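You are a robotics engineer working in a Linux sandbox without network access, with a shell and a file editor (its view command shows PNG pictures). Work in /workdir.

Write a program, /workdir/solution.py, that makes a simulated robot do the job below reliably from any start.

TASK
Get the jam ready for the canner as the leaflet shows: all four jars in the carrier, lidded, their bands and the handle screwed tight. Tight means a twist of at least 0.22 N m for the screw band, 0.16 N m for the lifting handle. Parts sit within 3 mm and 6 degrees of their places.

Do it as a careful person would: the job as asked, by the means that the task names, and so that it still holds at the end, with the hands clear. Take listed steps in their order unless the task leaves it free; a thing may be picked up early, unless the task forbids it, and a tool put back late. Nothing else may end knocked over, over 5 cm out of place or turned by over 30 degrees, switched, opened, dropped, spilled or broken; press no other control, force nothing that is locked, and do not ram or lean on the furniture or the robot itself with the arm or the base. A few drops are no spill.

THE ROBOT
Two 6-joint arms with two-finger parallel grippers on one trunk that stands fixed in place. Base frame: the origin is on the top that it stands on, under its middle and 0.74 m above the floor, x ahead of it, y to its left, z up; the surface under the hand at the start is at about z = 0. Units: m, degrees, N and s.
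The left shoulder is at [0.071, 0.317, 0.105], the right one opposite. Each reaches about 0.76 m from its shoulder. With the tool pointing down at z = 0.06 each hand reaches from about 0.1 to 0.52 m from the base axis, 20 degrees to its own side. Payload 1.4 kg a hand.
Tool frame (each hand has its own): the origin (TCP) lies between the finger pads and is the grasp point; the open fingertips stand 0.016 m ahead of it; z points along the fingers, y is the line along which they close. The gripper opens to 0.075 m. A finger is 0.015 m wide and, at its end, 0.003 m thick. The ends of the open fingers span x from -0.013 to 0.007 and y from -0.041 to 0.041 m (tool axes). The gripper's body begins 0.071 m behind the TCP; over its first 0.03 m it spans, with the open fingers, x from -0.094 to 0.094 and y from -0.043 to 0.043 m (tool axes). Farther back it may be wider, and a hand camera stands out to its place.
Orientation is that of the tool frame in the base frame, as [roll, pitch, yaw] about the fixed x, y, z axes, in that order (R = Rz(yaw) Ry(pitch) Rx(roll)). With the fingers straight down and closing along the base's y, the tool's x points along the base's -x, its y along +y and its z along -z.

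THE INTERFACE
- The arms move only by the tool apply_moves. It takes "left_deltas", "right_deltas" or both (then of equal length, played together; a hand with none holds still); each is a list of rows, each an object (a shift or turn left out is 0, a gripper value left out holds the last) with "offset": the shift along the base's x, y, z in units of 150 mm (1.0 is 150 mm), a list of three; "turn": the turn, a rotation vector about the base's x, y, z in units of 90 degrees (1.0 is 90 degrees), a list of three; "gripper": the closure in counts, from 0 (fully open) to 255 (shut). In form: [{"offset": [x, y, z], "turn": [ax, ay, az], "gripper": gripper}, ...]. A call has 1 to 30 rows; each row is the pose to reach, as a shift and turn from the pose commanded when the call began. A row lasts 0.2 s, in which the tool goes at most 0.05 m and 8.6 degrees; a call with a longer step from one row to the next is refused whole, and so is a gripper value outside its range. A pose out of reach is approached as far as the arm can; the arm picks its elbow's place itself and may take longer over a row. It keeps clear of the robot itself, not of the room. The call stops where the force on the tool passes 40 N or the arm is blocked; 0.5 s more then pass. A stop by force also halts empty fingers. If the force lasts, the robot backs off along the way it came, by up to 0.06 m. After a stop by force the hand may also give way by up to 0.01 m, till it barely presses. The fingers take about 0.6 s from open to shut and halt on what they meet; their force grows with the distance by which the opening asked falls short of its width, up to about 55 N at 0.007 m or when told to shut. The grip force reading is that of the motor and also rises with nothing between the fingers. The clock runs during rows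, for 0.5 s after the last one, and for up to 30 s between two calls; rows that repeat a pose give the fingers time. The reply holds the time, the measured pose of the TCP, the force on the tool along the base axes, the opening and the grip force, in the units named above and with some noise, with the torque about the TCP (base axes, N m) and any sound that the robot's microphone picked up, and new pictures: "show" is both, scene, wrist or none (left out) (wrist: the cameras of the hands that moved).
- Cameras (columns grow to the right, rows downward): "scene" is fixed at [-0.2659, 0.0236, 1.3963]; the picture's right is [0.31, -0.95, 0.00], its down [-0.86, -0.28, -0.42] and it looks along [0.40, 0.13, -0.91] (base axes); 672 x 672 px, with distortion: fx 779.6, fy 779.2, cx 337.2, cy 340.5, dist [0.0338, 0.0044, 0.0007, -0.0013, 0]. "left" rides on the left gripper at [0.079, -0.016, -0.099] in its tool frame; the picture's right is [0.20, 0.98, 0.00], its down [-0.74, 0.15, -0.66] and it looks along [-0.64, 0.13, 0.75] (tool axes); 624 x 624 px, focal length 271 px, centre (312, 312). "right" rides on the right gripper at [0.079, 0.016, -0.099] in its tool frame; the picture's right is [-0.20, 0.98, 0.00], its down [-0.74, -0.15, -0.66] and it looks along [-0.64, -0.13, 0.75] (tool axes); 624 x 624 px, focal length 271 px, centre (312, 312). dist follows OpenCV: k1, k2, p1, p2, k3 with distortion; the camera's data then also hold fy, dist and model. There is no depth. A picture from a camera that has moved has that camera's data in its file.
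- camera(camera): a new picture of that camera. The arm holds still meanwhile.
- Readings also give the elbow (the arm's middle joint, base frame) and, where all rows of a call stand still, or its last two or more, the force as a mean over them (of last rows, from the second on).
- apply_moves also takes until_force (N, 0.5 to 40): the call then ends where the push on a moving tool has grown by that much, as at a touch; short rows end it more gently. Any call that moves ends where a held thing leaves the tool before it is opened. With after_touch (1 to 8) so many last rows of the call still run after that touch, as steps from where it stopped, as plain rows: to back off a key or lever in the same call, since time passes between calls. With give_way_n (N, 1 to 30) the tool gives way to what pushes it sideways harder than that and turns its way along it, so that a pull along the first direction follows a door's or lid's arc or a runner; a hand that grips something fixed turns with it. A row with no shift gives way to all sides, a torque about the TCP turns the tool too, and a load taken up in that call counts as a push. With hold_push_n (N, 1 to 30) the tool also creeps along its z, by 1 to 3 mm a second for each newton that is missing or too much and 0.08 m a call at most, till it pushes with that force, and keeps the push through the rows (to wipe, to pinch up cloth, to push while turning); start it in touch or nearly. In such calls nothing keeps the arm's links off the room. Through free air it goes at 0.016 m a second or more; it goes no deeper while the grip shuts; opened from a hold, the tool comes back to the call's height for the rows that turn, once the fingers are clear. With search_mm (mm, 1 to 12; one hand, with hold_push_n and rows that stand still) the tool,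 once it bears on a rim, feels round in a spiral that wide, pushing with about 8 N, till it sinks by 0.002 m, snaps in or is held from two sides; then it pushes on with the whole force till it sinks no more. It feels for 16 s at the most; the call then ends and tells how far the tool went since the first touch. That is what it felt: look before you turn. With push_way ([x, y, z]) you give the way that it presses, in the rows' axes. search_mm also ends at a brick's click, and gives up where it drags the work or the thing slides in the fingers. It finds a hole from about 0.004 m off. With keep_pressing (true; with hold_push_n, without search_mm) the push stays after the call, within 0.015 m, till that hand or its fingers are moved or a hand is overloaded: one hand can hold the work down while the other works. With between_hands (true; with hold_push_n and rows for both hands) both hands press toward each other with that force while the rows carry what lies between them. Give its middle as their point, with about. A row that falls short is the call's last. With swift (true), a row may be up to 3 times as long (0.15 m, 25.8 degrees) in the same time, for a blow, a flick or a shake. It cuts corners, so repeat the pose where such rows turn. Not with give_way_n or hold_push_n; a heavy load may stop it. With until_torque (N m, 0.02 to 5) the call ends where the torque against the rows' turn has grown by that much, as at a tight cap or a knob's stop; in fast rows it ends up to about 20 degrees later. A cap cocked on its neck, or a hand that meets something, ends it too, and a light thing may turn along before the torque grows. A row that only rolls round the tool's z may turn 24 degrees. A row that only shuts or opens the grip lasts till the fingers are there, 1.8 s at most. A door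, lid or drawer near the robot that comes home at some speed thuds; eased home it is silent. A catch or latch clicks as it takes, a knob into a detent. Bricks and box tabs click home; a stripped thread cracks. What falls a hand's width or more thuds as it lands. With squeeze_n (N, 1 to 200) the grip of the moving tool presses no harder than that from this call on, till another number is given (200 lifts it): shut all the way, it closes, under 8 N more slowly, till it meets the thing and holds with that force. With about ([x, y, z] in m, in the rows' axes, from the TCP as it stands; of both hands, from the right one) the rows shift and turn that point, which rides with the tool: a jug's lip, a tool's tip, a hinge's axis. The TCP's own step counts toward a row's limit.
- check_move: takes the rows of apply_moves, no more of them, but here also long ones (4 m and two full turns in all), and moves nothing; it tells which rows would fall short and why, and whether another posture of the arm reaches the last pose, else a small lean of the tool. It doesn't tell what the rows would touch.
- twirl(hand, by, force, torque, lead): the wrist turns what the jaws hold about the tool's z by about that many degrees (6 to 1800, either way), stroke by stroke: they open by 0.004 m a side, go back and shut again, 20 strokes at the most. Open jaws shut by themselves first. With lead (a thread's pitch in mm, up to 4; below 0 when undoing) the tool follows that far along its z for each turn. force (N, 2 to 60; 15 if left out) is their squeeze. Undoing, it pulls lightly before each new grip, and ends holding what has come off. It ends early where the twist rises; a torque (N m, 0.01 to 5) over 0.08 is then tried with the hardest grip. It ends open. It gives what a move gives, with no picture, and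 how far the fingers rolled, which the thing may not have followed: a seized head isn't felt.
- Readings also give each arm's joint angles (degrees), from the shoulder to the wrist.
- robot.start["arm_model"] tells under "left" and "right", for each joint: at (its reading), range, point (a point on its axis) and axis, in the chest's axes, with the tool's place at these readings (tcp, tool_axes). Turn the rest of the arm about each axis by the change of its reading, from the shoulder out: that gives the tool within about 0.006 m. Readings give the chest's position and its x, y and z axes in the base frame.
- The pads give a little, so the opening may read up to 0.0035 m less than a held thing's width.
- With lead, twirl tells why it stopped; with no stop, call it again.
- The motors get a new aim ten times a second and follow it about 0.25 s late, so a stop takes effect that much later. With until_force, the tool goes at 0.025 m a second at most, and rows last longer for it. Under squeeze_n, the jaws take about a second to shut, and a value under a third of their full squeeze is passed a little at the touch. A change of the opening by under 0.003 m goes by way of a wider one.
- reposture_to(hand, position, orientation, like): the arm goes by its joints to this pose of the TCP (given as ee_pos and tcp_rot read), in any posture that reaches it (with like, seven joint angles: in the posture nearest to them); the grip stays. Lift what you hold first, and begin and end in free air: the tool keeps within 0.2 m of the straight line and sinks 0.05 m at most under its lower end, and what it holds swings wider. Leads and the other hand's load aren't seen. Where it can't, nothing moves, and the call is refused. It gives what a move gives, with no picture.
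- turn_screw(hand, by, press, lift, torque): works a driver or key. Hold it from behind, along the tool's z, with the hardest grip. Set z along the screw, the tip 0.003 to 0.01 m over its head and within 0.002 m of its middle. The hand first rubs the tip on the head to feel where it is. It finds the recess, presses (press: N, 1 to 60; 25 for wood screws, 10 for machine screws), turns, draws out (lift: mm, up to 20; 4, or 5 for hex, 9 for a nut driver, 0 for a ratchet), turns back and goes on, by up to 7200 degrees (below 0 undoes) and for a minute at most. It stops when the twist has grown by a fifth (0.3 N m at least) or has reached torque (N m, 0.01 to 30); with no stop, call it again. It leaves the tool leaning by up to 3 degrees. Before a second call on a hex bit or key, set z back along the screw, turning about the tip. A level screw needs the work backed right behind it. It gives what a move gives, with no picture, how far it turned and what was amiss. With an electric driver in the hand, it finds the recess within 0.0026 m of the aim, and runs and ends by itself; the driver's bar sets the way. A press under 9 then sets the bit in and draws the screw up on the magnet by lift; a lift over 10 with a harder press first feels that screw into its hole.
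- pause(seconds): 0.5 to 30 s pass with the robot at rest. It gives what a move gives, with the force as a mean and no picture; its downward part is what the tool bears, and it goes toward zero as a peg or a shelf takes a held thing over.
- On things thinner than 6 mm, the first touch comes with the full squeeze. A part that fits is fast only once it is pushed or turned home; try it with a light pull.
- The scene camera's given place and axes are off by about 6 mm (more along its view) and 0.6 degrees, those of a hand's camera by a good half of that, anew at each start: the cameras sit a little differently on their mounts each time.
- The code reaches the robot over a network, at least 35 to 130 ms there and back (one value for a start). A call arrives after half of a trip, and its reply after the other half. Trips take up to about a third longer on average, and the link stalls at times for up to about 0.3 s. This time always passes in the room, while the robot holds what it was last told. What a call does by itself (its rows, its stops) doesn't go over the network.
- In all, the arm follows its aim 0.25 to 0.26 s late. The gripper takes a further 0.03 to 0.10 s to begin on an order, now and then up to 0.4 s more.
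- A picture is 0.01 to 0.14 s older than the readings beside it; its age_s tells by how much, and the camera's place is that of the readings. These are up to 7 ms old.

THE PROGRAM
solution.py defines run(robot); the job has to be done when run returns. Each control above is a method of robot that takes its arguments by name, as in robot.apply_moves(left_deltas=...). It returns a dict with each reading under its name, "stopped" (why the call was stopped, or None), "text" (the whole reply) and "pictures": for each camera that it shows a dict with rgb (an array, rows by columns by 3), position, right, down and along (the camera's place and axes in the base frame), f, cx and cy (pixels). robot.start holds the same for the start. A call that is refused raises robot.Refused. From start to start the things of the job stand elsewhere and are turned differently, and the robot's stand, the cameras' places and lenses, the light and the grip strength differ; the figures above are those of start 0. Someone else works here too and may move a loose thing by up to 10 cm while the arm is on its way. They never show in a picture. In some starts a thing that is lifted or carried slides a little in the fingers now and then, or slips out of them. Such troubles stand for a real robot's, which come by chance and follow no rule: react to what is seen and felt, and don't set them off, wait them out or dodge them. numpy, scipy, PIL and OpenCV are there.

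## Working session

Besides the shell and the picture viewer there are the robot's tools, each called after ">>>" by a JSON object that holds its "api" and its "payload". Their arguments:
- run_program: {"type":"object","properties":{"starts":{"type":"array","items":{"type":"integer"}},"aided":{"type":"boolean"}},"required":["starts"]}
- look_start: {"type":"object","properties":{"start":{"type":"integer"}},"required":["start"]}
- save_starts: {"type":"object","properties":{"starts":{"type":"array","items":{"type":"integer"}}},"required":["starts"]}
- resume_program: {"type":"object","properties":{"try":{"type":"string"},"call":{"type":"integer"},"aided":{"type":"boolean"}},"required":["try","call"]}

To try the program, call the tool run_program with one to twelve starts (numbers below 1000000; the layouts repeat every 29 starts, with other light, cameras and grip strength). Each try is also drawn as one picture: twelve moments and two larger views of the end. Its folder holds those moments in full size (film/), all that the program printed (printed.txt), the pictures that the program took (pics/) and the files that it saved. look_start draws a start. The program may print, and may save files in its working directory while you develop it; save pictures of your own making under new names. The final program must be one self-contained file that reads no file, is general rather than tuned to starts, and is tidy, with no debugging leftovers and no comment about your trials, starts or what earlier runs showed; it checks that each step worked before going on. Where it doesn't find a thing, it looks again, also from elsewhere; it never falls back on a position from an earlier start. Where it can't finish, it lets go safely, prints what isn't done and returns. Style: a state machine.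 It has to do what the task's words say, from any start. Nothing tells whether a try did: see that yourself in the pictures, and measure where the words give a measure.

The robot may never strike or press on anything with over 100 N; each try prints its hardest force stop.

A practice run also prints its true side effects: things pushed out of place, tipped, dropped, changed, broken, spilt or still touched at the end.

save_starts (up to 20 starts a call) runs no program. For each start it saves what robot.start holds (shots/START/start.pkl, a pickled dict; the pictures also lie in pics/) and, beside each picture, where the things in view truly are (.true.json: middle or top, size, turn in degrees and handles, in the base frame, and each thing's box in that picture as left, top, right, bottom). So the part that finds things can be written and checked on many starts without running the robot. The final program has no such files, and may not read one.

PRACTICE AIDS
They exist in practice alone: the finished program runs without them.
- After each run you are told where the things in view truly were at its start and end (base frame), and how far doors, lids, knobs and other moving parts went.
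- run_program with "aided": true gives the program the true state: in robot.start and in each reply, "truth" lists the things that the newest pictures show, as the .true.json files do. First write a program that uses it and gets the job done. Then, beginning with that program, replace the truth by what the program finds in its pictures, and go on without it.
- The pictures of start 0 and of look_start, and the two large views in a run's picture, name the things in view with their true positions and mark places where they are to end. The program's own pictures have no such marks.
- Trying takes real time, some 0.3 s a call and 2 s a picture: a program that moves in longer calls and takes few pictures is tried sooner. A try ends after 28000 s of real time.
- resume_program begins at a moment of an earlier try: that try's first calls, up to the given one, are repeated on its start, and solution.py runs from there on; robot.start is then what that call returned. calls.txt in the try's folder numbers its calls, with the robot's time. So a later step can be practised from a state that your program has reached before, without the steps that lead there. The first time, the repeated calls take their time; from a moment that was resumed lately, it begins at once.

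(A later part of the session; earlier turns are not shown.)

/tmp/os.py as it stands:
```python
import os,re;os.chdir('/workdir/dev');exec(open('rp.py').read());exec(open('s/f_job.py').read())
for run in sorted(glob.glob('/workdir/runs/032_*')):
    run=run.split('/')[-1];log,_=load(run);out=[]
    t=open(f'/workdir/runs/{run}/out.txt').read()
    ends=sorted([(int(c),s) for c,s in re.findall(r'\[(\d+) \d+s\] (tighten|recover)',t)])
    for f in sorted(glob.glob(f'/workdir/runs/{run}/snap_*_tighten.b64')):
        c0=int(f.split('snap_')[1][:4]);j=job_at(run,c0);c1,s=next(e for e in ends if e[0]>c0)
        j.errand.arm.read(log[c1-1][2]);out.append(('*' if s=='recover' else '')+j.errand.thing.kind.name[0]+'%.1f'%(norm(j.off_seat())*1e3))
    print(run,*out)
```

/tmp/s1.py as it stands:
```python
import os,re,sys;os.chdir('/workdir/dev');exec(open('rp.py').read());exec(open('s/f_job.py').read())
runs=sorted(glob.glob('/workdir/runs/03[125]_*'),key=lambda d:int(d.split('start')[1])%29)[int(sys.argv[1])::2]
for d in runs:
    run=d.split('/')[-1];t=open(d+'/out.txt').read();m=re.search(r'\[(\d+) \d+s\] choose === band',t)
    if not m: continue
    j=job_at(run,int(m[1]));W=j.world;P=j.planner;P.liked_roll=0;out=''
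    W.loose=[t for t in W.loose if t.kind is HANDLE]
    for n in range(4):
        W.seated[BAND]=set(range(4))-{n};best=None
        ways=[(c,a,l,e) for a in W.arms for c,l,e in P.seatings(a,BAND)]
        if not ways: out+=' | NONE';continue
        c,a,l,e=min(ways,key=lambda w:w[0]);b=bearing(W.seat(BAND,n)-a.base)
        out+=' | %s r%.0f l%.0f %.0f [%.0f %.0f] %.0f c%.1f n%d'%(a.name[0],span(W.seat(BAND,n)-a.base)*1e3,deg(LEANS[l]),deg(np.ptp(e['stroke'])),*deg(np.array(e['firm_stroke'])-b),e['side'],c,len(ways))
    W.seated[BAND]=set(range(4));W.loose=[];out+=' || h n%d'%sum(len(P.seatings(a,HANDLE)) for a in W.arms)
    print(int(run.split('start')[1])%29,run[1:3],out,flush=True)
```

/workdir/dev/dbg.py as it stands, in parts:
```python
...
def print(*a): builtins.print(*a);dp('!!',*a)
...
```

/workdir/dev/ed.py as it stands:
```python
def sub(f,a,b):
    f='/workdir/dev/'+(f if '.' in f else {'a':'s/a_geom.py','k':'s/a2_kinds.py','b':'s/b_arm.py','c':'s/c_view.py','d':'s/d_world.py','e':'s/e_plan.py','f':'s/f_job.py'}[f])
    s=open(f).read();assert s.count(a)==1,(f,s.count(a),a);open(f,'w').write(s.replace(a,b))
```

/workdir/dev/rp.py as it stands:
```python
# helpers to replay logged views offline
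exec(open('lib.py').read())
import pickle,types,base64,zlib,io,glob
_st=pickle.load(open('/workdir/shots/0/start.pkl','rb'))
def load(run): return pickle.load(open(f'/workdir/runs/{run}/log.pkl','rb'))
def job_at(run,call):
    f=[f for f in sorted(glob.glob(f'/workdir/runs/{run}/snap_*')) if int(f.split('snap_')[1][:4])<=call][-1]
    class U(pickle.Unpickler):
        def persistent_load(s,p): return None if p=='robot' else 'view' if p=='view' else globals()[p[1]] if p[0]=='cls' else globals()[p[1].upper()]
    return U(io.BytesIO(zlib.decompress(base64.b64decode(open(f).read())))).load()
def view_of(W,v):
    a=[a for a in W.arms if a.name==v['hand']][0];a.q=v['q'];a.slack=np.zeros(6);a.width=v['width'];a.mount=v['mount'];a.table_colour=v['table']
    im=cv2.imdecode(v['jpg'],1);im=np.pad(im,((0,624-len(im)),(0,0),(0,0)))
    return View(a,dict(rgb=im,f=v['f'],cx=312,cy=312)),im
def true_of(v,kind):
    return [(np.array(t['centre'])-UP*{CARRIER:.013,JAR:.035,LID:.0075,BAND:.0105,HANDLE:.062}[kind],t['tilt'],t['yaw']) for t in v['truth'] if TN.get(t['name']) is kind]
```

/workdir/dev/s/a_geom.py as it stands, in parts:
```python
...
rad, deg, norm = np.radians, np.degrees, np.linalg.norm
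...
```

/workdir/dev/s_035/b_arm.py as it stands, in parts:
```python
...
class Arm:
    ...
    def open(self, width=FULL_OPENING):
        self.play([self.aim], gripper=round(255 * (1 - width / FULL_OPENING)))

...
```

```bash
cd /workdir/dev; sed -n 160,215p ../runs/035_start57/out.txt | cut -c1-330; python - <<'P'
import pickle
L,V=pickle.load(open('/workdir/runs/035_start57/log.pkl','rb'))
for i in range(363,373):
    n,k,o=L[i-1]
    print(i,n,len(k.get('left_deltas',[])),o.get('left_ee_pos'),o.get('stopped'))
print(L[363][2]['text'])
P
sed -n 360,375p ../runs/035_start57/calls.txt | cut -c1-250
```

```text
[329 819s] screw turned 80 w 0.0501 [0 18/3 M-0.08 z-1] [80 16/1 M0.05 z-2]
[329 819s] tug None
[332 825s] regrip turned 80 w 0.0504 
[335 832s] screw turned 160 w 0.0504 [80 17/2 M-0.08 z-3] [160 15/2 M0.07 z-5]
[335 832s] tug None
[338 838s] regrip turned 160 w 0.0501 
[341 845s] screw turned 240 w 0.0501 [160 18/1 M-0.07 z-4] [240 18/1 M0.05 z-5]
[341 845s] tug None
[344 851s] regrip turned 240 w 0.0504 
[347 858s] screw turned 320 w 0.0504 [240 19/2 M-0.08 z-5] [320 18/2 M0.06 z-6]
[347 858s] tug None
[350 864s] regrip turned 320 w 0.0504 
[353 870s] screw turned 370 w 0.0504 [320 19/2 M-0.08 z-5] [370 16/2 M0.10 z-7]
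[353 870s] tug None
[356 874s] regrip turned 370 w 0.0504 
    text 364 ["left hand out of reach, approached as far as the arm can: row 1 (row 1: the arm would meet the robot's body; short by 0.003 m and 1.0 degrees)", 'stops so far: 1, the hardest at 40 N']
!! tighten: it found no way there; nothing moved
[365 883s] recover -> tighten
    text 366 ["left hand out of reach, approached as far as the arm can: row 1 (row 1: the arm would meet the robot's body; short by 0.003 m and 0.0 degrees)", 'stops so far: 1, the hardest at 40 N']
!! tighten: the left arm was stopped: out of reach
[368 886s] recover -> tighten
    text 369 ["left hand out of reach, approached as far as the arm can: row 2 (row 2: the arm would meet the robot's body; short by 0.008 m and 2.0 degrees)", 'stops so far: 1, the hardest at 40 N']
!! tighten: the left arm was stopped: out of reach
[371 889s] recover -> tighten
    text 372 ["left hand out of reach, approached as far as the arm can: row 3 (row 3: the arm would meet the robot's body; short by 0.014 m and 4.0 degrees)", 'stops so far: 1, the hardest at 40 N']
!! tighten: the left arm was stopped: out of reach
[374 892s] recover -> tighten
    text 375 ["left hand out of reach, approached as far as the arm can: row 3 (row 3: the arm would meet the robot's body; short by 0.009 m and 3.0 degrees)", 'stops so far: 1, the hardest at 40 N']
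!! tighten: the left arm was stopped: out of reach
[377 894s] recover -> tighten
    text 378 ["left hand out of reach, approached as far as the arm can: row 3 (row 3: the arm would meet the robot's body; short by 0.011 m and 3.0 degrees)", 'stops so far: 1, the hardest at 40 N']
!! tighten: the left arm was stopped: out of reach
[380 897s] recover -> tighten
    text 381 ["left hand out of reach, approached as far as the arm can: row 3 (row 3: the arm would meet the robot's body; short by 0.012 m and 3.0 degrees)", 'stops so far: 1, the hardest at 40 N']
!! tighten: the left arm was stopped: out of reach
[383 900s] recover -> tighten
    text 384 ["left hand out of reach, approached as far as the arm can: row 3 (row 3: the arm would meet the robot's body; short by 0.011 m and 3.0 degrees)", 'stops so far: 1, the hardest at 40 N']
!! tighten: the left arm was stopped: out of reach
[389 907s] recover -> choose
[389 907s] choose === band right lean 15 from [ 217.5 -171.1] r204 roll 40 to None [248.  -4.] r351 roll 0 stroke None 0.0 cost 2.2
[396 931s] approach seen-true [ 0.4 -0.3 -0.5]
     settle [ 0.1 -0.7  1.2] -> [ 0.1 -0.7  1.2] [ 0.  -0.2  0. ] 0
     settle [-0.8 -0.9 -0.6] -> [-0.8 -0.9 -0.6] [-0.4  0.3 -0.3] 0
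[398 936s] grasp 
[399 937s] lift w 0.0506 grip [-0.6 -0.   7. ] tilt [ 0.1 -0.4] sd [0.8 0.3 1.3] held True abs [-1.  -0.5 -0.5] truetilt 0
[400 942s] carry w 0.0506 grip [-0.8 -0.   6.9] tilt [ 0.1 -0.6] sd [0.7 0.3 1.3] held True abs [ 1.2 -1.2  0.2] truetilt 0
     settle [ 0.9 -0.   1.6] -> [ 0.9 -0.   1.6] [ 0.3 -0.3 -0.1] 0
[403 946s] place off [-0.  -0.1  0.6] F [ 0.  -2.2  6.6] -> release
[405 949s] release 
[406 951s] check 
[406 951s] choose === band left lean 0 from [249.4  -3.1] r357 roll 0 to 1 [229.9 342.4] r175 roll 0 stroke [ 90. -90.  40. -20.] -21.5 cost 0.8
[412 977s] approach seen-true [ 2.9  3.6 -0.5]
     settle [-2.4 -0.5 -1.7] -> [-1.   0.3 -1.7] [-0.1  0.   0.2] 1
     settle [ 0.2 -1.3  3.1] -> [ 0.2 -0.7  0.9] [-0.1  0.  -0.5] 1
[416 985s] grasp 
[417 987s] lift w 0.0504 grip [ 0.6 -0.1  7.9] tilt [ 0.1 -0.2] sd [0.6 0.2 0.9] held True abs [1.2 2.8 1.2] truetilt 0
363 apply_moves 3 [0.2082, 0.2401, 0.0857] None
364 apply_moves 5 [0.2089, 0.2411, 0.0854] None
365 apply_moves 5 [0.2089, 0.2412, 0.0854] None
366 reposture_to 0 [0.2122, 0.2447, 0.0898] None
367 reposture_to 0 [0.2123, 0.2448, 0.0898] None
368 apply_moves 5 [0.2118, 0.2452, 0.0896] None
369 reposture_to 0 [0.2122, 0.2455, 0.0899] None
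370 reposture_to 0 [0.2122, 0.2456, 0.0899] None
371 apply_moves 5 [0.2113, 0.2447, 0.0896] None
372 reposture_to 0 [0.2119, 0.2451, 0.0899] None
time: 883.4
left_ee_pos: [0.2089, 0.2411, 0.0854]
left_tcp_rot: [180.0, 9.2, 151.2]
left_ft_force: [6.8, 12.0, 24.8]
left_moment: [0.64, -0.3, 0.08]
left_grip_width: 0.0504
left_finger_force: 55.5
left_joint angles: [22.2, -23.9, 0.0, 131.4, 63.3, 89.0, -6.5]
left_elbow: [-0.02, 0.3329, 0.3462]
left hand out of reach, approached as far as the arm can: row 1 (row 1: the arm would meet the robot's body; short by 0.003 m and 1.0 degrees)
right_ee_pos: [0.1705, -0.5282, 0.2415]
right_tcp_rot: [178.3, 25.2, 111.6]
right_ft_force: [0.4, -0.8, 0.1]
right_moment: [0.0, 0.01, 0.01]
right_grip_width: 0.075
right_finger_force: 0.0
right_joint angles: [-64.8, -11.9, 0.0, 88.7, 77.9, 89.8, 3.2]
right_elbow: [0.045, -0.2689, 0.3629]
left joints allow a turn about the tool's z of: [0.0, -100.0]
chest position: [0.0001, 0.0004, 0.105]
chest axes: [[1.0, 0.0, 0.0002], [0.0, 1.0, 0.0002], [-0.0002, -0.0002, 1.0]]
stops so far: 1, the hardest at 40 N
360 879.1 s apply_moves
361 880.2 s apply_moves
362 881.4 s apply_moves
363 882.6 s apply_moves
364 883.4 s apply_moves
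365 884.3 s apply_moves
366 885.2 s reposture_to
367 886.1 s reposture_to
368 887.1 s apply_moves
369 887.9 s reposture_to
370 888.7 s reposture_to
371 889.9 s apply_moves
372 890.7 s reposture_to
373 891.5 s reposture_to
374 892.7 s apply_moves
375 893.5 s reposture_to
```

```bash
cd /workdir/dev; sed -i 's/03\[125\]_/03[25]_/' /tmp/s1.py; (python /tmp/s1.py 0 > /tmp/s1_0.txt 2>&1 &) ; (python /tmp/s1.py 1 > /tmp/s1_1.txt 2>&1 &); cat mock.py; cat s/c_view.py
```

```text
# flow test of the state machine on an ideal fake robot, perception stubbed, with injected stops
import sys,random,collections
sys.argv,ARGS=sys.argv[:1],sys.argv[1:]
exec(open('pl1.py').read().split("if __name__")[0]);exec(open('s/f_job.py').read())
class Fake:
    class Refused(Exception): pass
    def __init__(s,p):
        s.start=st;s.p=p;s.n=0;s.w={h:.075 for h in('left','right')}
        s.pose={h:(np.array(st[h+'_ee_pos']),Rotation.from_euler('xyz',st[h+'_tcp_rot'],degrees=True).as_matrix()) for h in('left','right')}
        s.cmd=dict(s.pose)
    def reply(s,stop=None):
        o=dict(st);o.update(stopped=stop,text='');e=s.job.errand
        for h,(p,R) in s.pose.items():
            o[h+'_ee_pos']=list(p);o[h+'_tcp_rot']=list(Rotation.from_matrix(R).as_euler('xyz',degrees=True));o[h+'_grip_width']=s.w[h]
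            o[h+'_moment']=[0,0,.45 if e and e.thing.kind.thread and e.turned>e.thing.kind.thread.free_run+1 else .05];o[h+'_ft_force']=[0,0,30]
        return o
    def reposture_to(s,hand,**k): s.cmd[hand]=s.pose[hand];return s.reply()
    def apply_moves(s,show='none',squeeze_n=None,**k):
        (h,rows),=k.items();h=h.split('_')[0];s.n+=1;p,R=s.cmd[h];assert len(rows)<=30;lp,lR=p,R
        for r in rows:
            P,RR=p+np.array(r['offset'])*.15,rot(np.array(r['turn'])*rad(90))@R
            if norm(P-lp)>.05 or norm(rotvec(RR@lR.T))>rad(8.6): raise s.Refused('step')
            lp,lR=P,RR
            if 'gripper' in r: s.w[h]=max(.075*(1-r['gripper']/255),2*s.job.errand.thing.kind.radius-.001 if r['gripper']==255 else 0)
        s.cmd[h]=lp,lR;a=[a for a in s.job.world.arms if a.name==h][0];q=inverse(a.base,lp,lR)-a.strain(a.q,a.wrench);d=q-a.q
        s.pose[h]=forward(a.base,a.q+np.sign(d)*np.maximum(abs(d)-friction_lag(a.base,q,d),0))
        if random.random()<s.p:
            if random.random()<.15 and s.job.world.held and not s.job.errand.turned:
                s.w[h]=0;W=s.job.world;W.loose.append(s.job.errand.thing)
            s.cmd=dict(s.pose);return s.reply('force')
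        return s.reply()
class V:
    def __init__(s,arm,pic): s.arm=arm
    def shows(s,k,f): return True
    def measure(s,k,f): return (f+[.003,0,0],True) if random.random()<PC else None if random.random()<PC else (f,False)
View=V
def fc(s,v): s.carrier_seen_in=v;s.attuned=set(s.arms)
def mt(s,v):
    for t in s.loose: t.seen_in=v
World.find_carrier=fc;World.map_table=mt;World.find_held=lambda s,v:True;World.find_leaflet=lambda s:None
_rel=Job.release
def release(s):
    e=s.errand
    if e.seat is None: s.world.loose.append(Thing(e.thing.kind,s.world.belief.add(e.spot[:2],[0,0])))
    return _rel(s)
Job.release=release
k,p,PC=int(ARGS[0]),float(ARGS[1]),float(ARGS[2]);random.seed(int(ARGS[3]) if len(ARGS)>3 else 0)
r=Fake(p);j=Job(r);j.world=world_of(k);j.planner.world=j.world;r.job=j
for a in j.world.arms: a.robot=r
C=collections.Counter()
for n in 'choose approach grasp lift carry place engage screw tug regrip tighten release check refit recover finish'.split():
    def w(n,f=getattr(Job,n)):
        def g(s):
            C[n]+=1
            if n=='tug': s.errand.caught=s.errand.caught or random.random()<.6
            return f(s)
        g.__name__=n;setattr(Job,n,g)
    w(n)
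j.run();print(r.n,dict(C))
# ---------------------------------------------------------------- seeing

CELL = 0.004
GRID = vector(*np.meshgrid(np.arange(-0.04, 0.8, CELL), np.arange(-0.9, 0.9, CELL), indexing="ij"), 0)
SIDES = polar(1, np.arange(48) * np.pi / 24)[:, :2]
EDGE_SPREAD = 0.35


def finger_corners(width, side):
    """The corners of one finger, in tool axes."""
    return np.array([[x, side * (width / 2 + y), z] for x, z, thickness in
                     ((0.007, 0.016, 0.004), (-0.009, 0.016, 0.004), (0.008, -0.071, 0.025), (-0.094, -0.071, 0.012))
                     for y in (0, thickness)])


def smooth(cells, size):
    return cv2.GaussianBlur(cells, (0, 0), size / CELL)


@dataclass
class Marks:
    """Points of a thing, and for each a line in the picture on which it was seen."""
    points: np.ndarray
    normals: np.ndarray
    offsets: np.ndarray
    noise: float
    on_outline: bool


class View:
    """One picture of a hand camera, with its colours taken against that of the table."""

    def __init__(self, arm, picture):
        self.arm, self.q = arm, arm.q + arm.slack
        arm.belief.reset(arm.jitter, np.zeros(6), [0.0004] * 3 + [0.0015] * 3)
        self.focal, self.centre = picture["f"], np.array([picture["cx"], picture["cy"]]) - 0.5
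        rgb = cv2.GaussianBlur(picture["rgb"].astype(np.float32), (0, 0), 0.7) + 4
        red, green, blue = rgb[::4, ::4].reshape(-1, 3).T
        teal = (green > 1.2 * red) & (blue > 1.15 * red) & (green > 60)
        if teal.mean() > 0.03:
            arm.table_colour = np.array([np.median(channel[teal]) for channel in (red, green, blue)], np.float32)
        self.rgb = rgb / arm.table_colour * np.float32([0.72, 1, 0.98])
        self.clear = self.past_the_hand()
        red, bright, blue = np.moveaxis(np.log(rgb / arm.table_colour), -1, 0)
        red, blue = red - bright, blue - bright
        grey = (red > 0.2) & (red < 0.47) & (abs(blue) < 0.17)
        colours = {"table": (red < 0.19) & (abs(blue) < 0.1) & (bright > -0.9), "red": (red > 0.47) & (blue > -0.22),
                   "gold": (red < 0.55) & (blue < -0.15), "wood": (red > 0.5) & (blue < -0.22),
                   "grey": grey & (bright > -0.6), "white": grey & (bright > 0.1),
                   "black": (red > 0.08) & (red < 0.5) & (abs(blue) < 0.2) & (bright < -0.3)}
        self.colours = {name: np.float32(mask) * self.clear for name, mask in colours.items()}

    def past_the_hand(self):
        """The pixels that the hand doesn't hide."""
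        clear = np.zeros(self.rgb.shape[:2], np.uint8)
        body = self.project(np.array([[0.008, 0.0, -0.064]]), self.arm.mount)[0, 1]
        clear[2:int(body), 2:-2] = 1
        for side in (1, -1):
            hull = cv2.convexHull(np.int32(self.project(finger_corners(self.arm.width, side), self.arm.mount)))
            cv2.fillConvexPoly(clear, hull, 0)
            cv2.polylines(clear, [hull], True, 0, 12)
        return np.float32(clear)

    def tool(self, x):
        position, axes = self.arm.pose(self.q, x)
        return position + x[..., self.arm.jitter[:3]], rot(x[..., self.arm.jitter[3:]]) @ axes

    def camera(self, x=None):
        x = self.arm.belief.x if x is None else x
        (position, axes), errors, (offset, turn) = self.tool(x), x[..., self.arm.errors], self.arm.mount
        return position + apply(axes, offset + errors[..., 9:12]), axes @ rot(errors[..., 12:15]) @ turn

    def project(self, points, camera=None):
        origin, axes = camera or self.camera()
        local = (points - origin[..., None, :]) @ axes
        return local[..., :2] / np.maximum(local[..., 2:], 1e-3) * self.focal + self.centre

    @staticmethod
    def sample(image, pixels):
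        return cv2.remap(image, np.float32(np.clip(pixels, -9, 9999)), None, cv2.INTER_LINEAR)

    def from_above(self, image, height):
        """An image laid out over GRID, as if all that it shows were at that height."""
        return self.sample(image, self.project(GRID + UP * height))

    def share(self, image, point, radius):
        """The mean of an image over a level disc."""
        disc = point + polar(radius * np.sqrt([[0.1], [0.3], [0.5], [0.7], [0.9]]), np.arange(12) * np.pi / 6)
        return self.sample(image, self.project(disc)).mean()

    def hints(self, kind):
        """Places on the table where the picture has a patch of this kind's colour and size."""
        mask = np.uint8(self.colours[kind.colour])
        cv2.drawContours(mask, cv2.findContours(mask, cv2.RETR_EXTERNAL, cv2.CHAIN_APPROX_SIMPLE)[0], -1, 1, cv2.FILLED)
        cells = np.mean([self.from_above(np.float32(mask), height) for _, height in kind.rings], 0)
        middle = smooth(cells, 0.55 * kind.radius)
        score = middle - smooth(cells, 1.3 * kind.radius)
        peaks = (score == cv2.dilate(score, np.ones((9, 9)))) & (middle > 0.3) & (score > 0.1)
        return GRID[peaks][np.argsort(-score[peaks])]

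    def trace(self, kind, foot, axes=np.eye(3), reach=0.3):
        """Follow the outline of a thing that is about there.

        Gives its marks and the share of the whole outline that was seen against its backdrop, or None.
        """
        rings = np.vstack([polar(radius, np.arange(96) * np.pi / 48, height) for radius, height in kind.rings])
        pixels = self.project(foot + rings @ axes.T)
        outermost = (pixels @ SIDES.T).argmax(0)
        points, pixels = rings[outermost], pixels[outermost]
        size = np.ptp(pixels, axis=0).min() / 2
        if not 5 < size < 260:
            return None
        contrasts = np.broadcast_to(kind.contrast, (len(kind.rings), 3))[outermost // 96]
        shape = np.c_[SIDES, np.ones(len(SIDES))]
        for steps in (int(np.clip(reach * size, 4, 14)), 3):
            along = np.arange(-2 * steps - 4, 2 * steps + 5)
            rays = pixels[:, None] + along[:, None] * SIDES[:, None]
            values = apply(self.sample(self.rgb, rays), contrasts)
            drop = (np.roll(values, 1, 1) - np.roll(values, -1, 1)) * (self.sample(self.clear, rays) > 0.99)
            drop[:, [0, -1]] = 0
            moves = np.array(list(product(range(-steps, steps + 1), range(-steps, steps + 1),
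                                          range(-steps // 2, steps // 2 + 1))))
            columns = np.int32(np.round(moves @ shape.T)) - along[0]
            move = moves[np.clip(drop, 0, 0.2)[np.arange(len(SIDES)), columns].sum(1).argmax()]
            ways = shape @ move
            pixels = pixels + move[:2] + move[2] * SIDES
        peak = np.where(abs(along - ways[:, None]) < 2.2, drop, -1).argmax(1).clip(1, len(along) - 2)
        before, top, after = (drop[np.arange(len(SIDES)), peak + k] for k in (-1, 0, 1))
        found = (top > 0.05) & (top >= np.maximum(before, after)) & (before != 0) & (after != 0)
        gaps = along[peak] + (after - before) / np.maximum(2 * (2 * top - before - after), 1e-6) - ways
        shape = np.c_[shape, SIDES[:, 0] * SIDES[:, 1], SIDES[:, 0] ** 2 - SIDES[:, 1] ** 2]
        for limit in (1.2, 0.8):
            if found.sum() < 12:
                return None
            found &= abs(gaps - shape @ np.linalg.lstsq(shape[found], gaps[found], rcond=0.05)[0]) < limit
        pixels = pixels + gaps[:, None] * SIDES
        behind = sum(self.sample(self.colours[name], (pixels + 4 * SIDES)[None])[0] for name in kind.backdrop)
        return Marks(points[found], SIDES[found], (pixels * SIDES).sum(1)[found], 0.7, True), (found & (behind > 0.5)).mean()

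    def collar(self, foot, axes=np.eye(3), reach=16, faintest=0.25):
        """The mark of the bright collar between socket and shaft, of a handle that is about there; or None."""
        middle, facing = foot + axes[:, 2] * COLLAR_HEIGHT, bearing(axes.T @ (self.camera()[0] - foot))
        shifts = np.array(list(product(np.arange(-reach, reach + 0.1, 0.5), repeat=2)))

        def steps(*sides):
            first, second = (self.sample(self.rgb[..., 0], self.project(middle + side.reshape(-1, 3) @ axes.T) + shifts[:, None])
                             for side in sides)
            return np.tanh(4 * np.log((first + 0.01) / (second + 0.01)))

        arc, flanks = facing + rad(np.arange(-60, 61, 15)), facing + rad([[-90], [90]])
        rims = np.minimum(steps(polar(0.0063, arc, 0), polar(0.007, arc, -0.0025)).mean(1),
                          steps(polar(0.0047, arc, 0.0013), polar(0.0035, arc, 0.0035)).mean(1))
        radii, heights = np.repeat([0.007, 0.004], 6), np.r_[np.linspace(-0.014, -0.002, 6), np.linspace(0.008, 0.028, 6)]
        scores = rims + 2 * abs(steps(polar(radii - 0.0006, flanks, heights), polar(radii + 0.0006, flanks, heights))).mean(1)
        if rims[scores.argmax()] < faintest:
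            return None
        return Marks(np.tile(UP * COLLAR_HEIGHT, (2, 1)), np.eye(2), self.project(middle[None])[0] + shifts[scores.argmax()], 0.6, False)

    def trace_part(self, kind, foot):
        """Trace a part on the table. A knob with a clear collar under it counts whatever lies behind it."""
        traced = self.trace(kind, foot)
        if kind is HANDLE and traced and len(traced[0].points) > 36 and self.collar(foot, reach=6, faintest=0.75):
            return traced[0], len(traced[0].points) / len(SIDES)
        return traced

    def misses(self, marks, foot, axes, camera, spread):
        """How far the marks of a thing at this pose lie off their lines; its outline seems wider by `spread` pixels."""
        pixels = self.project(foot[..., None, :] + marks.points @ undo(axes), camera)
        return ((pixels * marks.normals).sum(-1) + spread * marks.on_outline - marks.offsets) / marks.noise

    def measure(self, kind, foot):
        """Where a part that should stand at that place is, and whether that is crooked; None if it isn't made out."""
        traced = self.trace(kind, foot)
        if traced is None or len(traced[0].points) < 20:
            return None
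        fit, camera, middle = Belief(), self.camera(), UP * kind.grip_height
        index = fit.add(np.zeros(7), np.r_[[0.005] * 3, rad([5, 5, 0]), EDGE_SPREAD])
        fit.update(index, lambda x: self.misses(traced[0], foot + middle + x[:, :3] - rot(x[:, 3:6]) @ middle,
                                                rot(x[:, 3:6]), camera, x[:, 6:]))
        return foot + fit.x[:3], norm(fit.x[:3].clip([-1, -1, 0])) > 0.003 or norm(fit.x[3:5]) > rad(7)

    def shows(self, kind, foot):
        """Whether the colour of this kind is where a thing standing there would have it."""
        return self.share(self.colours[kind.colour], foot + UP * kind.grip_height, kind.radius) > kind.cover

    def spots(self):
        """The middles of small dark spots."""
        grey = self.rgb.mean(2)
        dark = 1 - grey / cv2.morphologyEx(grey, cv2.MORPH_CLOSE, cv2.getStructuringElement(cv2.MORPH_ELLIPSE, (23, 23)))
        _, labels, stats, _ = cv2.connectedComponentsWithStats(np.uint8((dark > 0.3) * self.clear))
        middles = []
        for label, (x, y, width, height, area) in enumerate(stats):
            if 4 < area < 300 and area > 0.55 * width * height and max(width, height) < 2.5 * min(width, height):
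                box = np.s_[y - 2:y + height + 2, x - 2:x + width + 2]
                spot = np.uint8(labels[box] == label)
                weights = np.clip(dark[box] / (dark[box] * spot).max() - 0.2, 0, 0.6) * cv2.dilate(spot, np.ones((3, 3)))
                sums = cv2.moments(weights)
                middles.append((sums["m10"] / sums["m00"] + x - 2, sums["m01"] / sums["m00"] + y - 2))
        return np.array(middles).reshape(-1, 2)
```

```bash
cd /workdir/dev; grep -n "===\|!!" ../runs/035_start91/out.txt | cut -c1-200 | tail -22; time python /tmp/g6.py; cat /tmp/s1_?.txt
```

```text
11:[42 166s] choose === jar left lean 15 from [391.1 371.1] r339 roll 0 to 3 [333.1 160.1] r307 roll 0 stroke None 0.0 cost -2.2
22:[56 202s] choose === jar left lean 15 from [271.5 371.5] r223 roll 0 to 2 [255.6 108.4] r274 roll 0 stroke None 0.0 cost -1.9
33:[70 238s] choose === jar left lean 8 from [178.6 436.7] r181 roll 20 to 0 [281.5 238.1] r230 roll -10 stroke None 0.0 cost -1.8
44:[86 276s] choose === jar left lean 8 from [106.9 558.8] r263 roll 0 to 1 [203.9 186.3] r183 roll 10 stroke None 0.0 cost -0.6
55:[102 317s] choose === lid left lean 22 from [437.6 -27.7] r500 roll 0 to 3 [333.3 160.5] r307 roll 0 stroke None 0.0 cost -1.7
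66:[121 361s] choose === lid left lean 22 from [ 262.  -172.1] r514 roll 0 to 2 [255.7 108.6] r274 roll 0 stroke None 0.0 cost -1.4
77:[143 412s] choose === lid left lean 15 from [58.9 95.4] r205 roll 50 to 1 [204.  186.2] r184 roll 10 stroke None 0.0 cost -1.2
79:[146 424s] choose === lid left lean 15 from [ 18.9 133. ] r172 roll 30 to 1 [204.1 186.3] r184 roll 10 stroke None 0.0 cost -1.2
80:!! approach: no clear route for the left arm
82:[151 437s] choose === lid left lean 22 from [ 19.2 132.7] r172 roll 30 to 1 [204.2 186.3] r184 roll 50 stroke None 0.0 cost -0.9
93:[166 473s] choose === lid right lean 15 from [ 386.9 -210.2] r339 roll 50 to None [136.  28.] r337 roll 50 stroke None 0.0 cost -0.5
104:[184 519s] choose === lid left lean 8 from [137.   26.8] r284 roll 30 to 0 [281.5 238.6] r230 roll 50 stroke None 0.0 cost -1.3
115:[202 569s] choose === band left lean 15 from [222.5 -31.4] r369 roll 50 to 2 [255.6 109.1] r273 roll 50 stroke [ 90. -90.  50. -40.] -21.5 cost -1.1
138:[261 688s] choose === band left lean 15 from [354.4 -80.4] r481 roll 40 to 3 [333.  160.2] r307 roll 50 stroke [ 90. -90.  50. -40.] -21.5 cost -0.3
161:[321 805s] choose === band right lean -12 from [ 164.9 -316.3] r106 roll -40 to None [200.  -4.] r327 roll 60 stroke None 0.0 cost 4.4
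172:[337 848s] choose === band left lean 8 from [202.1 -10.3] r341 roll 50 to 0 [281.1 237.4] r230 roll 50 stroke [ 90. -90.  40. -50.] 21.5 cost 0.6
195:!! No band is in sight and within reach.
201:!! No band is in sight and within reach.
207:!! No band is in sight and within reach.
210:!! Not done: 1 band(s) not in place, 1 handle(s) not in place
[  21. -151.    0.] 0.8726646259971648 dict_values([1])
    [-130. -120. -110. -100.  -90.  -80.  -70.  -60.  -50.  -40.  -30.  -20.  -10.    0.   10.   20.   30.   40.   50.   60.   70.   80.   90.  100.  110.  120.  130.]
-34 [-36. -26. -19. -16. -11.  -6.  -4.  -1.   2. -18. -35. -42. -65. -65. -41. -30. -11.   1.  -4.  -8.  -9. -10. -14. -99. -99. -99. -99.]
-24 [-37. -26. -17. -17. -14.  -9.  -4.  -2.   2. -17. -28. -40. -58. -57. -40. -27. -11.   2.  -3.  -8. -10. -12. -15. -18. -99. -99. -99.]
-12 [-33. -27. -17. -15. -17. -13.  -9.  -3.   2.  -4.  -7.  -8. -13. -14.  -8.  -6.  -4.   3.  -3.  -7. -11. -14. -17. -14. -14. -17. -20.]
  0 [-24. -19. -16.  -8. -15. -18. -14.  -9.  -3.   2.   6.   4.  -8. -18. -21. -18.  -9.   2.  -2.  -7. -14. -18. -15. -11. -14. -16. -99.]
  8 [-99. -19. -13.  -9. -12. -19. -18. -14.  -8.  -3.   2.  -5. -21. -33. -37. -31. -18.  -2.  -5. -10. -19. -17. -13. -10. -14. -99. -99.]
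 15 [-99. -99. -13. -10. -12. -17. -21. -17. -13.  -6.  -4.  -9. -27. -41. -46. -37. -21.  -5.  -7. -15. -20. -17. -12. -12. -14. -99. -99.]
 22 [-99. -99. -99. -10. -11. -15. -21. -21. -16. -11. -10. -12. -32. -49. -55. -42. -23. -17.  -9. -19. -20. -16. -11. -10. -99. -99. -99.]
 29 [-99. -99. -99. -99. -11. -13. -18. -24. -20. -14. -15. -14. -33. -50. -57. -42. -28. -13. -13. -23. -21. -16. -11. -99. -99. -99. -99.]
 35 [-99. -99. -99. -99. -11. -12. -19. -25. -23. -18. -19. -15. -29. -43. -46. -43. -25. -18. -17. -24. -21. -17. -99. -99. -99. -99. -99.]
(array([inf, inf, inf,  3., inf, inf, inf, inf, inf]), array([-0., -0., -0.,  1., -0., -0., -0., -0., -0.]))
[136. -20.   0.] 0.0 False [7, 7, 7, 7, 7, 10, 10, 10, -1000, -1000]
[ 296. -132.    0.] 0.0 False [7, 7, 7, 7, 7, 10, 10, 10, -1000, -1000]
[ 344. -244.    0.] 0.0 False [7, 7, 7, 7, 7, 10, 10, 10, -1000, -1000]
[ 344. -356.    0.] 0.0 True [7, 7, 7, 7, 7, 10, 10, 10, -1000, -1000]
[232. -68.   0.] 0.0 False [7, 7, 7, 7, 7, 10, 10, 10, -1000, -1000]
None
1 35  | l r247 l8 180 [40 -50] 22 c1.7 n11 | l r195 l0 180 [40 -50] 22 c2.0 n9 | l r284 l8 140 [40 -50] 22 c1.9 n13 | l r322 l15 180 [50 -40] -22 c1.6 n12 || h n9
4 32  | l r232 l8 180 [40 -50] 22 c1.7 n7 | l r185 l0 180 [40 -20] -22 c2.7 n4 | l r275 l15 180 [50 -40] -22 c1.6 n11 | l r308 l15 180 [50 -40] -22 c1.6 n6 || h n6
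5 35  | l r455 l22 140 [60 0] -22 c3.7 n4 | l r379 l15 180 [40 -50] 22 c1.6 n10 | r r417 l15 180 [30 -50] 22 c2.2 n9 | r r493 l22 120 [-10 -60] 22 c5.4 n3 || h n6
8 32  | l r374 l15 180 [40 -50] 22 c1.6 n6 | l r281 l15 180 [40 -50] 22 c1.6 n7 | l r311 l15 180 [50 -40] -22 c1.6 n7 | l r397 l15 180 [40 -50] 22 c1.8 n6 || h n6
11 35  | l r488 l22 120 [-10 -60] 22 c5.5 n3 | l r402 l15 180 [50 -30] -22 c2.0 n6 | r r433 l15 180 [30 -50] 22 c2.5 n9 | r r499 l22 120 [60 10] -22 c6.2 n3 || h n5
12 32  | l r367 l15 180 [50 -40] -22 c1.6 n6 | l r281 l15 180 [50 -40] -22 c1.6 n6 | l r252 l15 180 [40 -50] 22 c1.6 n7 | l r344 l15 180 [50 -40] -22 c1.6 n6 || h n5
13 35  | l r361 l15 180 [50 -40] -22 c1.6 n6 | l r276 l15 180 [40 -50] 22 c1.6 n7 | l r245 l8 180 [40 -50] 22 c1.7 n7 | l r337 l15 180 [50 -40] -22 c1.6 n6 || h n5
17 35  | l r263 l15 180 [40 -50] 22 c1.6 n11 | l r238 l8 180 [40 -40] 22 c1.7 n11 | l r331 l15 180 [40 -50] 22 c1.6 n12 | l r349 l15 180 [40 -50] 22 c1.6 n12 || h n9
19 32  | r r302 l15 180 [40 -50] 22 c1.6 n7 | r r215 l8 180 [20 -50] 22 c1.8 n8 | r r196 l8 180 [10 -50] 22 c2.0 n6 | r r290 l15 180 [40 -50] 22 c1.6 n6 || h n6
21 32  | l r367 l15 180 [50 -40] -22 c1.6 n6 | l r277 l15 180 [50 -40] -22 c1.6 n7 | l r267 l15 180 [40 -50] 22 c1.6 n7 | l r360 l15 180 [50 -40] -22 c1.6 n6 || h n5
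24 35  | l r421 l22 140 [10 -60] 22 c2.7 n4 | l r329 l15 180 [50 -40] -22 c1.6 n6 | l r362 l15 180 [30 -50] 22 c1.7 n5 | l r447 l22 130 [60 0] -22 c3.5 n4 || h n4
28 35  | l r264 l15 180 [40 -50] 22 c1.6 n7 | l r175 l0 180 [40 -10] -22 c3.0 n4 | l r164 l0 180 [40 -10] -22 c3.0 n4 | l r256 l8 180 [50 -40] -22 c1.7 n7 || h n5
2 32  | l r375 l15 180 [40 -50] 22 c1.6 n6 | l r283 l15 180 [40 -50] 22 c1.6 n7 | l r309 l15 180 [40 -50] 22 c1.6 n7 | l r396 l15 180 [40 -50] 22 c1.8 n6 || h n5
4 35  | l r230 l8 180 [40 -50] 22 c1.7 n7 | l r183 l0 180 [40 -20] -22 c2.7 n4 | l r273 l15 180 [50 -40] -22 c1.6 n11 | l r307 l15 180 [50 -40] -22 c1.6 n6 || h n6
7 35  | l r415 l15 180 [30 -50] 22 c2.1 n5 | l r336 l15 180 [40 -50] 22 c1.6 n6 | l r398 l15 180 [40 -50] 22 c1.8 n9 | l r467 l22 140 [60 0] -22 c4.0 n4 || h n5
9 35  | r r276 l15 180 [50 -40] -22 c1.6 n11 | r r209 l8 180 [10 -50] 22 c2.0 n9 | r r147 l0 80 [10 -50] 22 c4.5 n2 | r r234 l8 180 [50 -40] -22 c1.7 n7 || h n7
11 32  | l r488 l22 120 [-10 -60] 22 c5.5 n3 | l r402 l15 180 [50 -30] -22 c1.9 n5 | r r433 l15 180 [30 -50] 22 c2.5 n9 | r r499 l22 120 [60 10] -22 c6.2 n3 || h n5
13 32  | l r361 l15 180 [50 -40] -22 c1.6 n6 | l r277 l15 180 [40 -50] 22 c1.6 n7 | l r246 l8 180 [40 -50] 22 c1.7 n7 | l r338 l15 180 [50 -40] -22 c1.6 n6 || h n5
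16 32  | r r327 l15 180 [40 -50] 22 c1.6 n11 | r r239 l8 180 [50 -40] -22 c1.7 n11 | r r223 l8 180 [50 -40] -22 c1.7 n6 | r r316 l15 180 [40 -50] 22 c1.6 n6 || h n8
18 32  | l r358 l15 180 [50 -40] -22 c1.6 n6 | l r274 l15 180 [50 -40] -22 c1.6 n6 | l r330 l15 180 [40 -50] 22 c1.6 n6 | l r402 l15 180 [50 -30] -22 c2.0 n5 || h n4
19 35  | r r303 l15 180 [50 -40] -22 c1.6 n7 | r r215 l8 180 [20 -50] 22 c1.8 n8 | r r196 l8 180 [10 -50] 22 c2.0 n5 | r r290 l15 180 [50 -40] -22 c1.6 n6 || h n6
22 35  | l r397 l15 180 [30 -50] 22 c1.9 n5 | l r313 l15 180 [40 -50] 22 c1.6 n6 | l r370 l15 180 [40 -50] 22 c1.6 n6 | l r443 l15 150 [30 -50] 22 c3.0 n4 || h n4
25 32  | l r380 l15 180 [50 -40] -22 c1.7 n6 | l r288 l15 180 [50 -40] -22 c1.6 n7 | l r318 l15 180 [50 -40] -22 c1.6 n6 | l r404 l15 180 [50 -40] -22 c1.9 n6 || h n5
28 32  | l r264 l15 180 [40 -50] 22 c1.6 n7 | l r175 l0 180 [40 -10] -22 c3.0 n4 | l r163 l0 180 [40 -10] -22 c3.0 n4 | l r256 l8 180 [50 -40] -22 c1.7 n7 || h n5
real	0m3.301s
user	0m3.110s
sys	0m0.361s
```

```bash
cd /workdir/dev; cp -r s s_036pre; python - <<'P'
from ed import sub
sub('e','''            for radius in (None, 0.2, 0.28, 0.36):
                bends = [[radius, angle, height, 0 if by_joints else roll, lean if load else max(lean, rad(22))]
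                         for _, angle, _, roll, lean in ends if radius]
                stops = np.array([ends[0], *bends, ends[1]])
''','''            arcs = [[[radius, angle, height, 0 if by_joints else roll, lean if load else max(lean, rad(22))]
                     for _, angle, _, roll, lean in ends] for radius in (0.2, 0.28, 0.36)]
            swings = [[end + [0, np.clip(other[1] - end[1], -0.6, 0.6), 0, 0, 0]] for end, other in (ends, ends[::-1])]
            for bends in ([], *arcs, *swings):
                stops = np.array([ends[0], *bends, ends[1]])
''')
P
time python /tmp/g6.py | tail -7
```

```text
(array([inf, inf, inf,  3., inf, inf, inf, inf, inf]), array([-0., -0., -0.,  1., -0., -0., -0., -0., -0.]))
[136. -20.   0.] 0.0 True [7, 7, 7, 7, 7, 10, 10, 10, -1000, -1000]
[ 296. -132.    0.] 0.0 True [7, 7, 7, 7, 7, 10, 10, 10, -1000, -1000]
[ 344. -244.    0.] 0.0 True [7, 7, 7, 7, 7, 10, 10, 10, -1000, -1000]
[ 344. -356.    0.] 0.0 True [7, 7, 7, 7, 7, 10, 10, 10, -1000, -1000]
[232. -68.   0.] 0.0 True [7, 7, 7, 7, 7, 10, 10, 10, -1000, -1000]
Errand(arm=<__main__.Arm object at 0x7f1bdc74a350>, thing=Thing(kind=Kind(name='band', rings=((0.0255, 0.0), (0.0258, 0.0195), (0.0245, 0.021)), colour='gold', contrast=(0.5, 0.5, -1), backdrop=('table',), cover=0.25, grip_height=0.013, pad=0.008, squeeze=20, weight=0, entry=0.0845, rest=0.0705, home=0.065, thread=Thread(pitch=0.004, free_run=np.float64(7.504915783575617), press=20, firm_press=27.5, side=21.5, tight=0.2)), index=array([92, 93]), level=0.0, clearest=np.float64(0.7708333333333334), seen_in='view'), lean=np.float64(0.0), pick_heading=np.float64(1.3025687880506118), place_heading=np.float64(2.001667787274619), seat=None, spot=array([ 0., -0.,  0.]), stroke=None, firm_stroke=None, side=0.0, cost=np.float64(6.00124012107879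), attempts=0, misses=0, turned=0.0, placed=False, caught=False, tight=False, idle_twists={})
real	0m4.525s
user	0m4.339s
sys	0m0.372s
```

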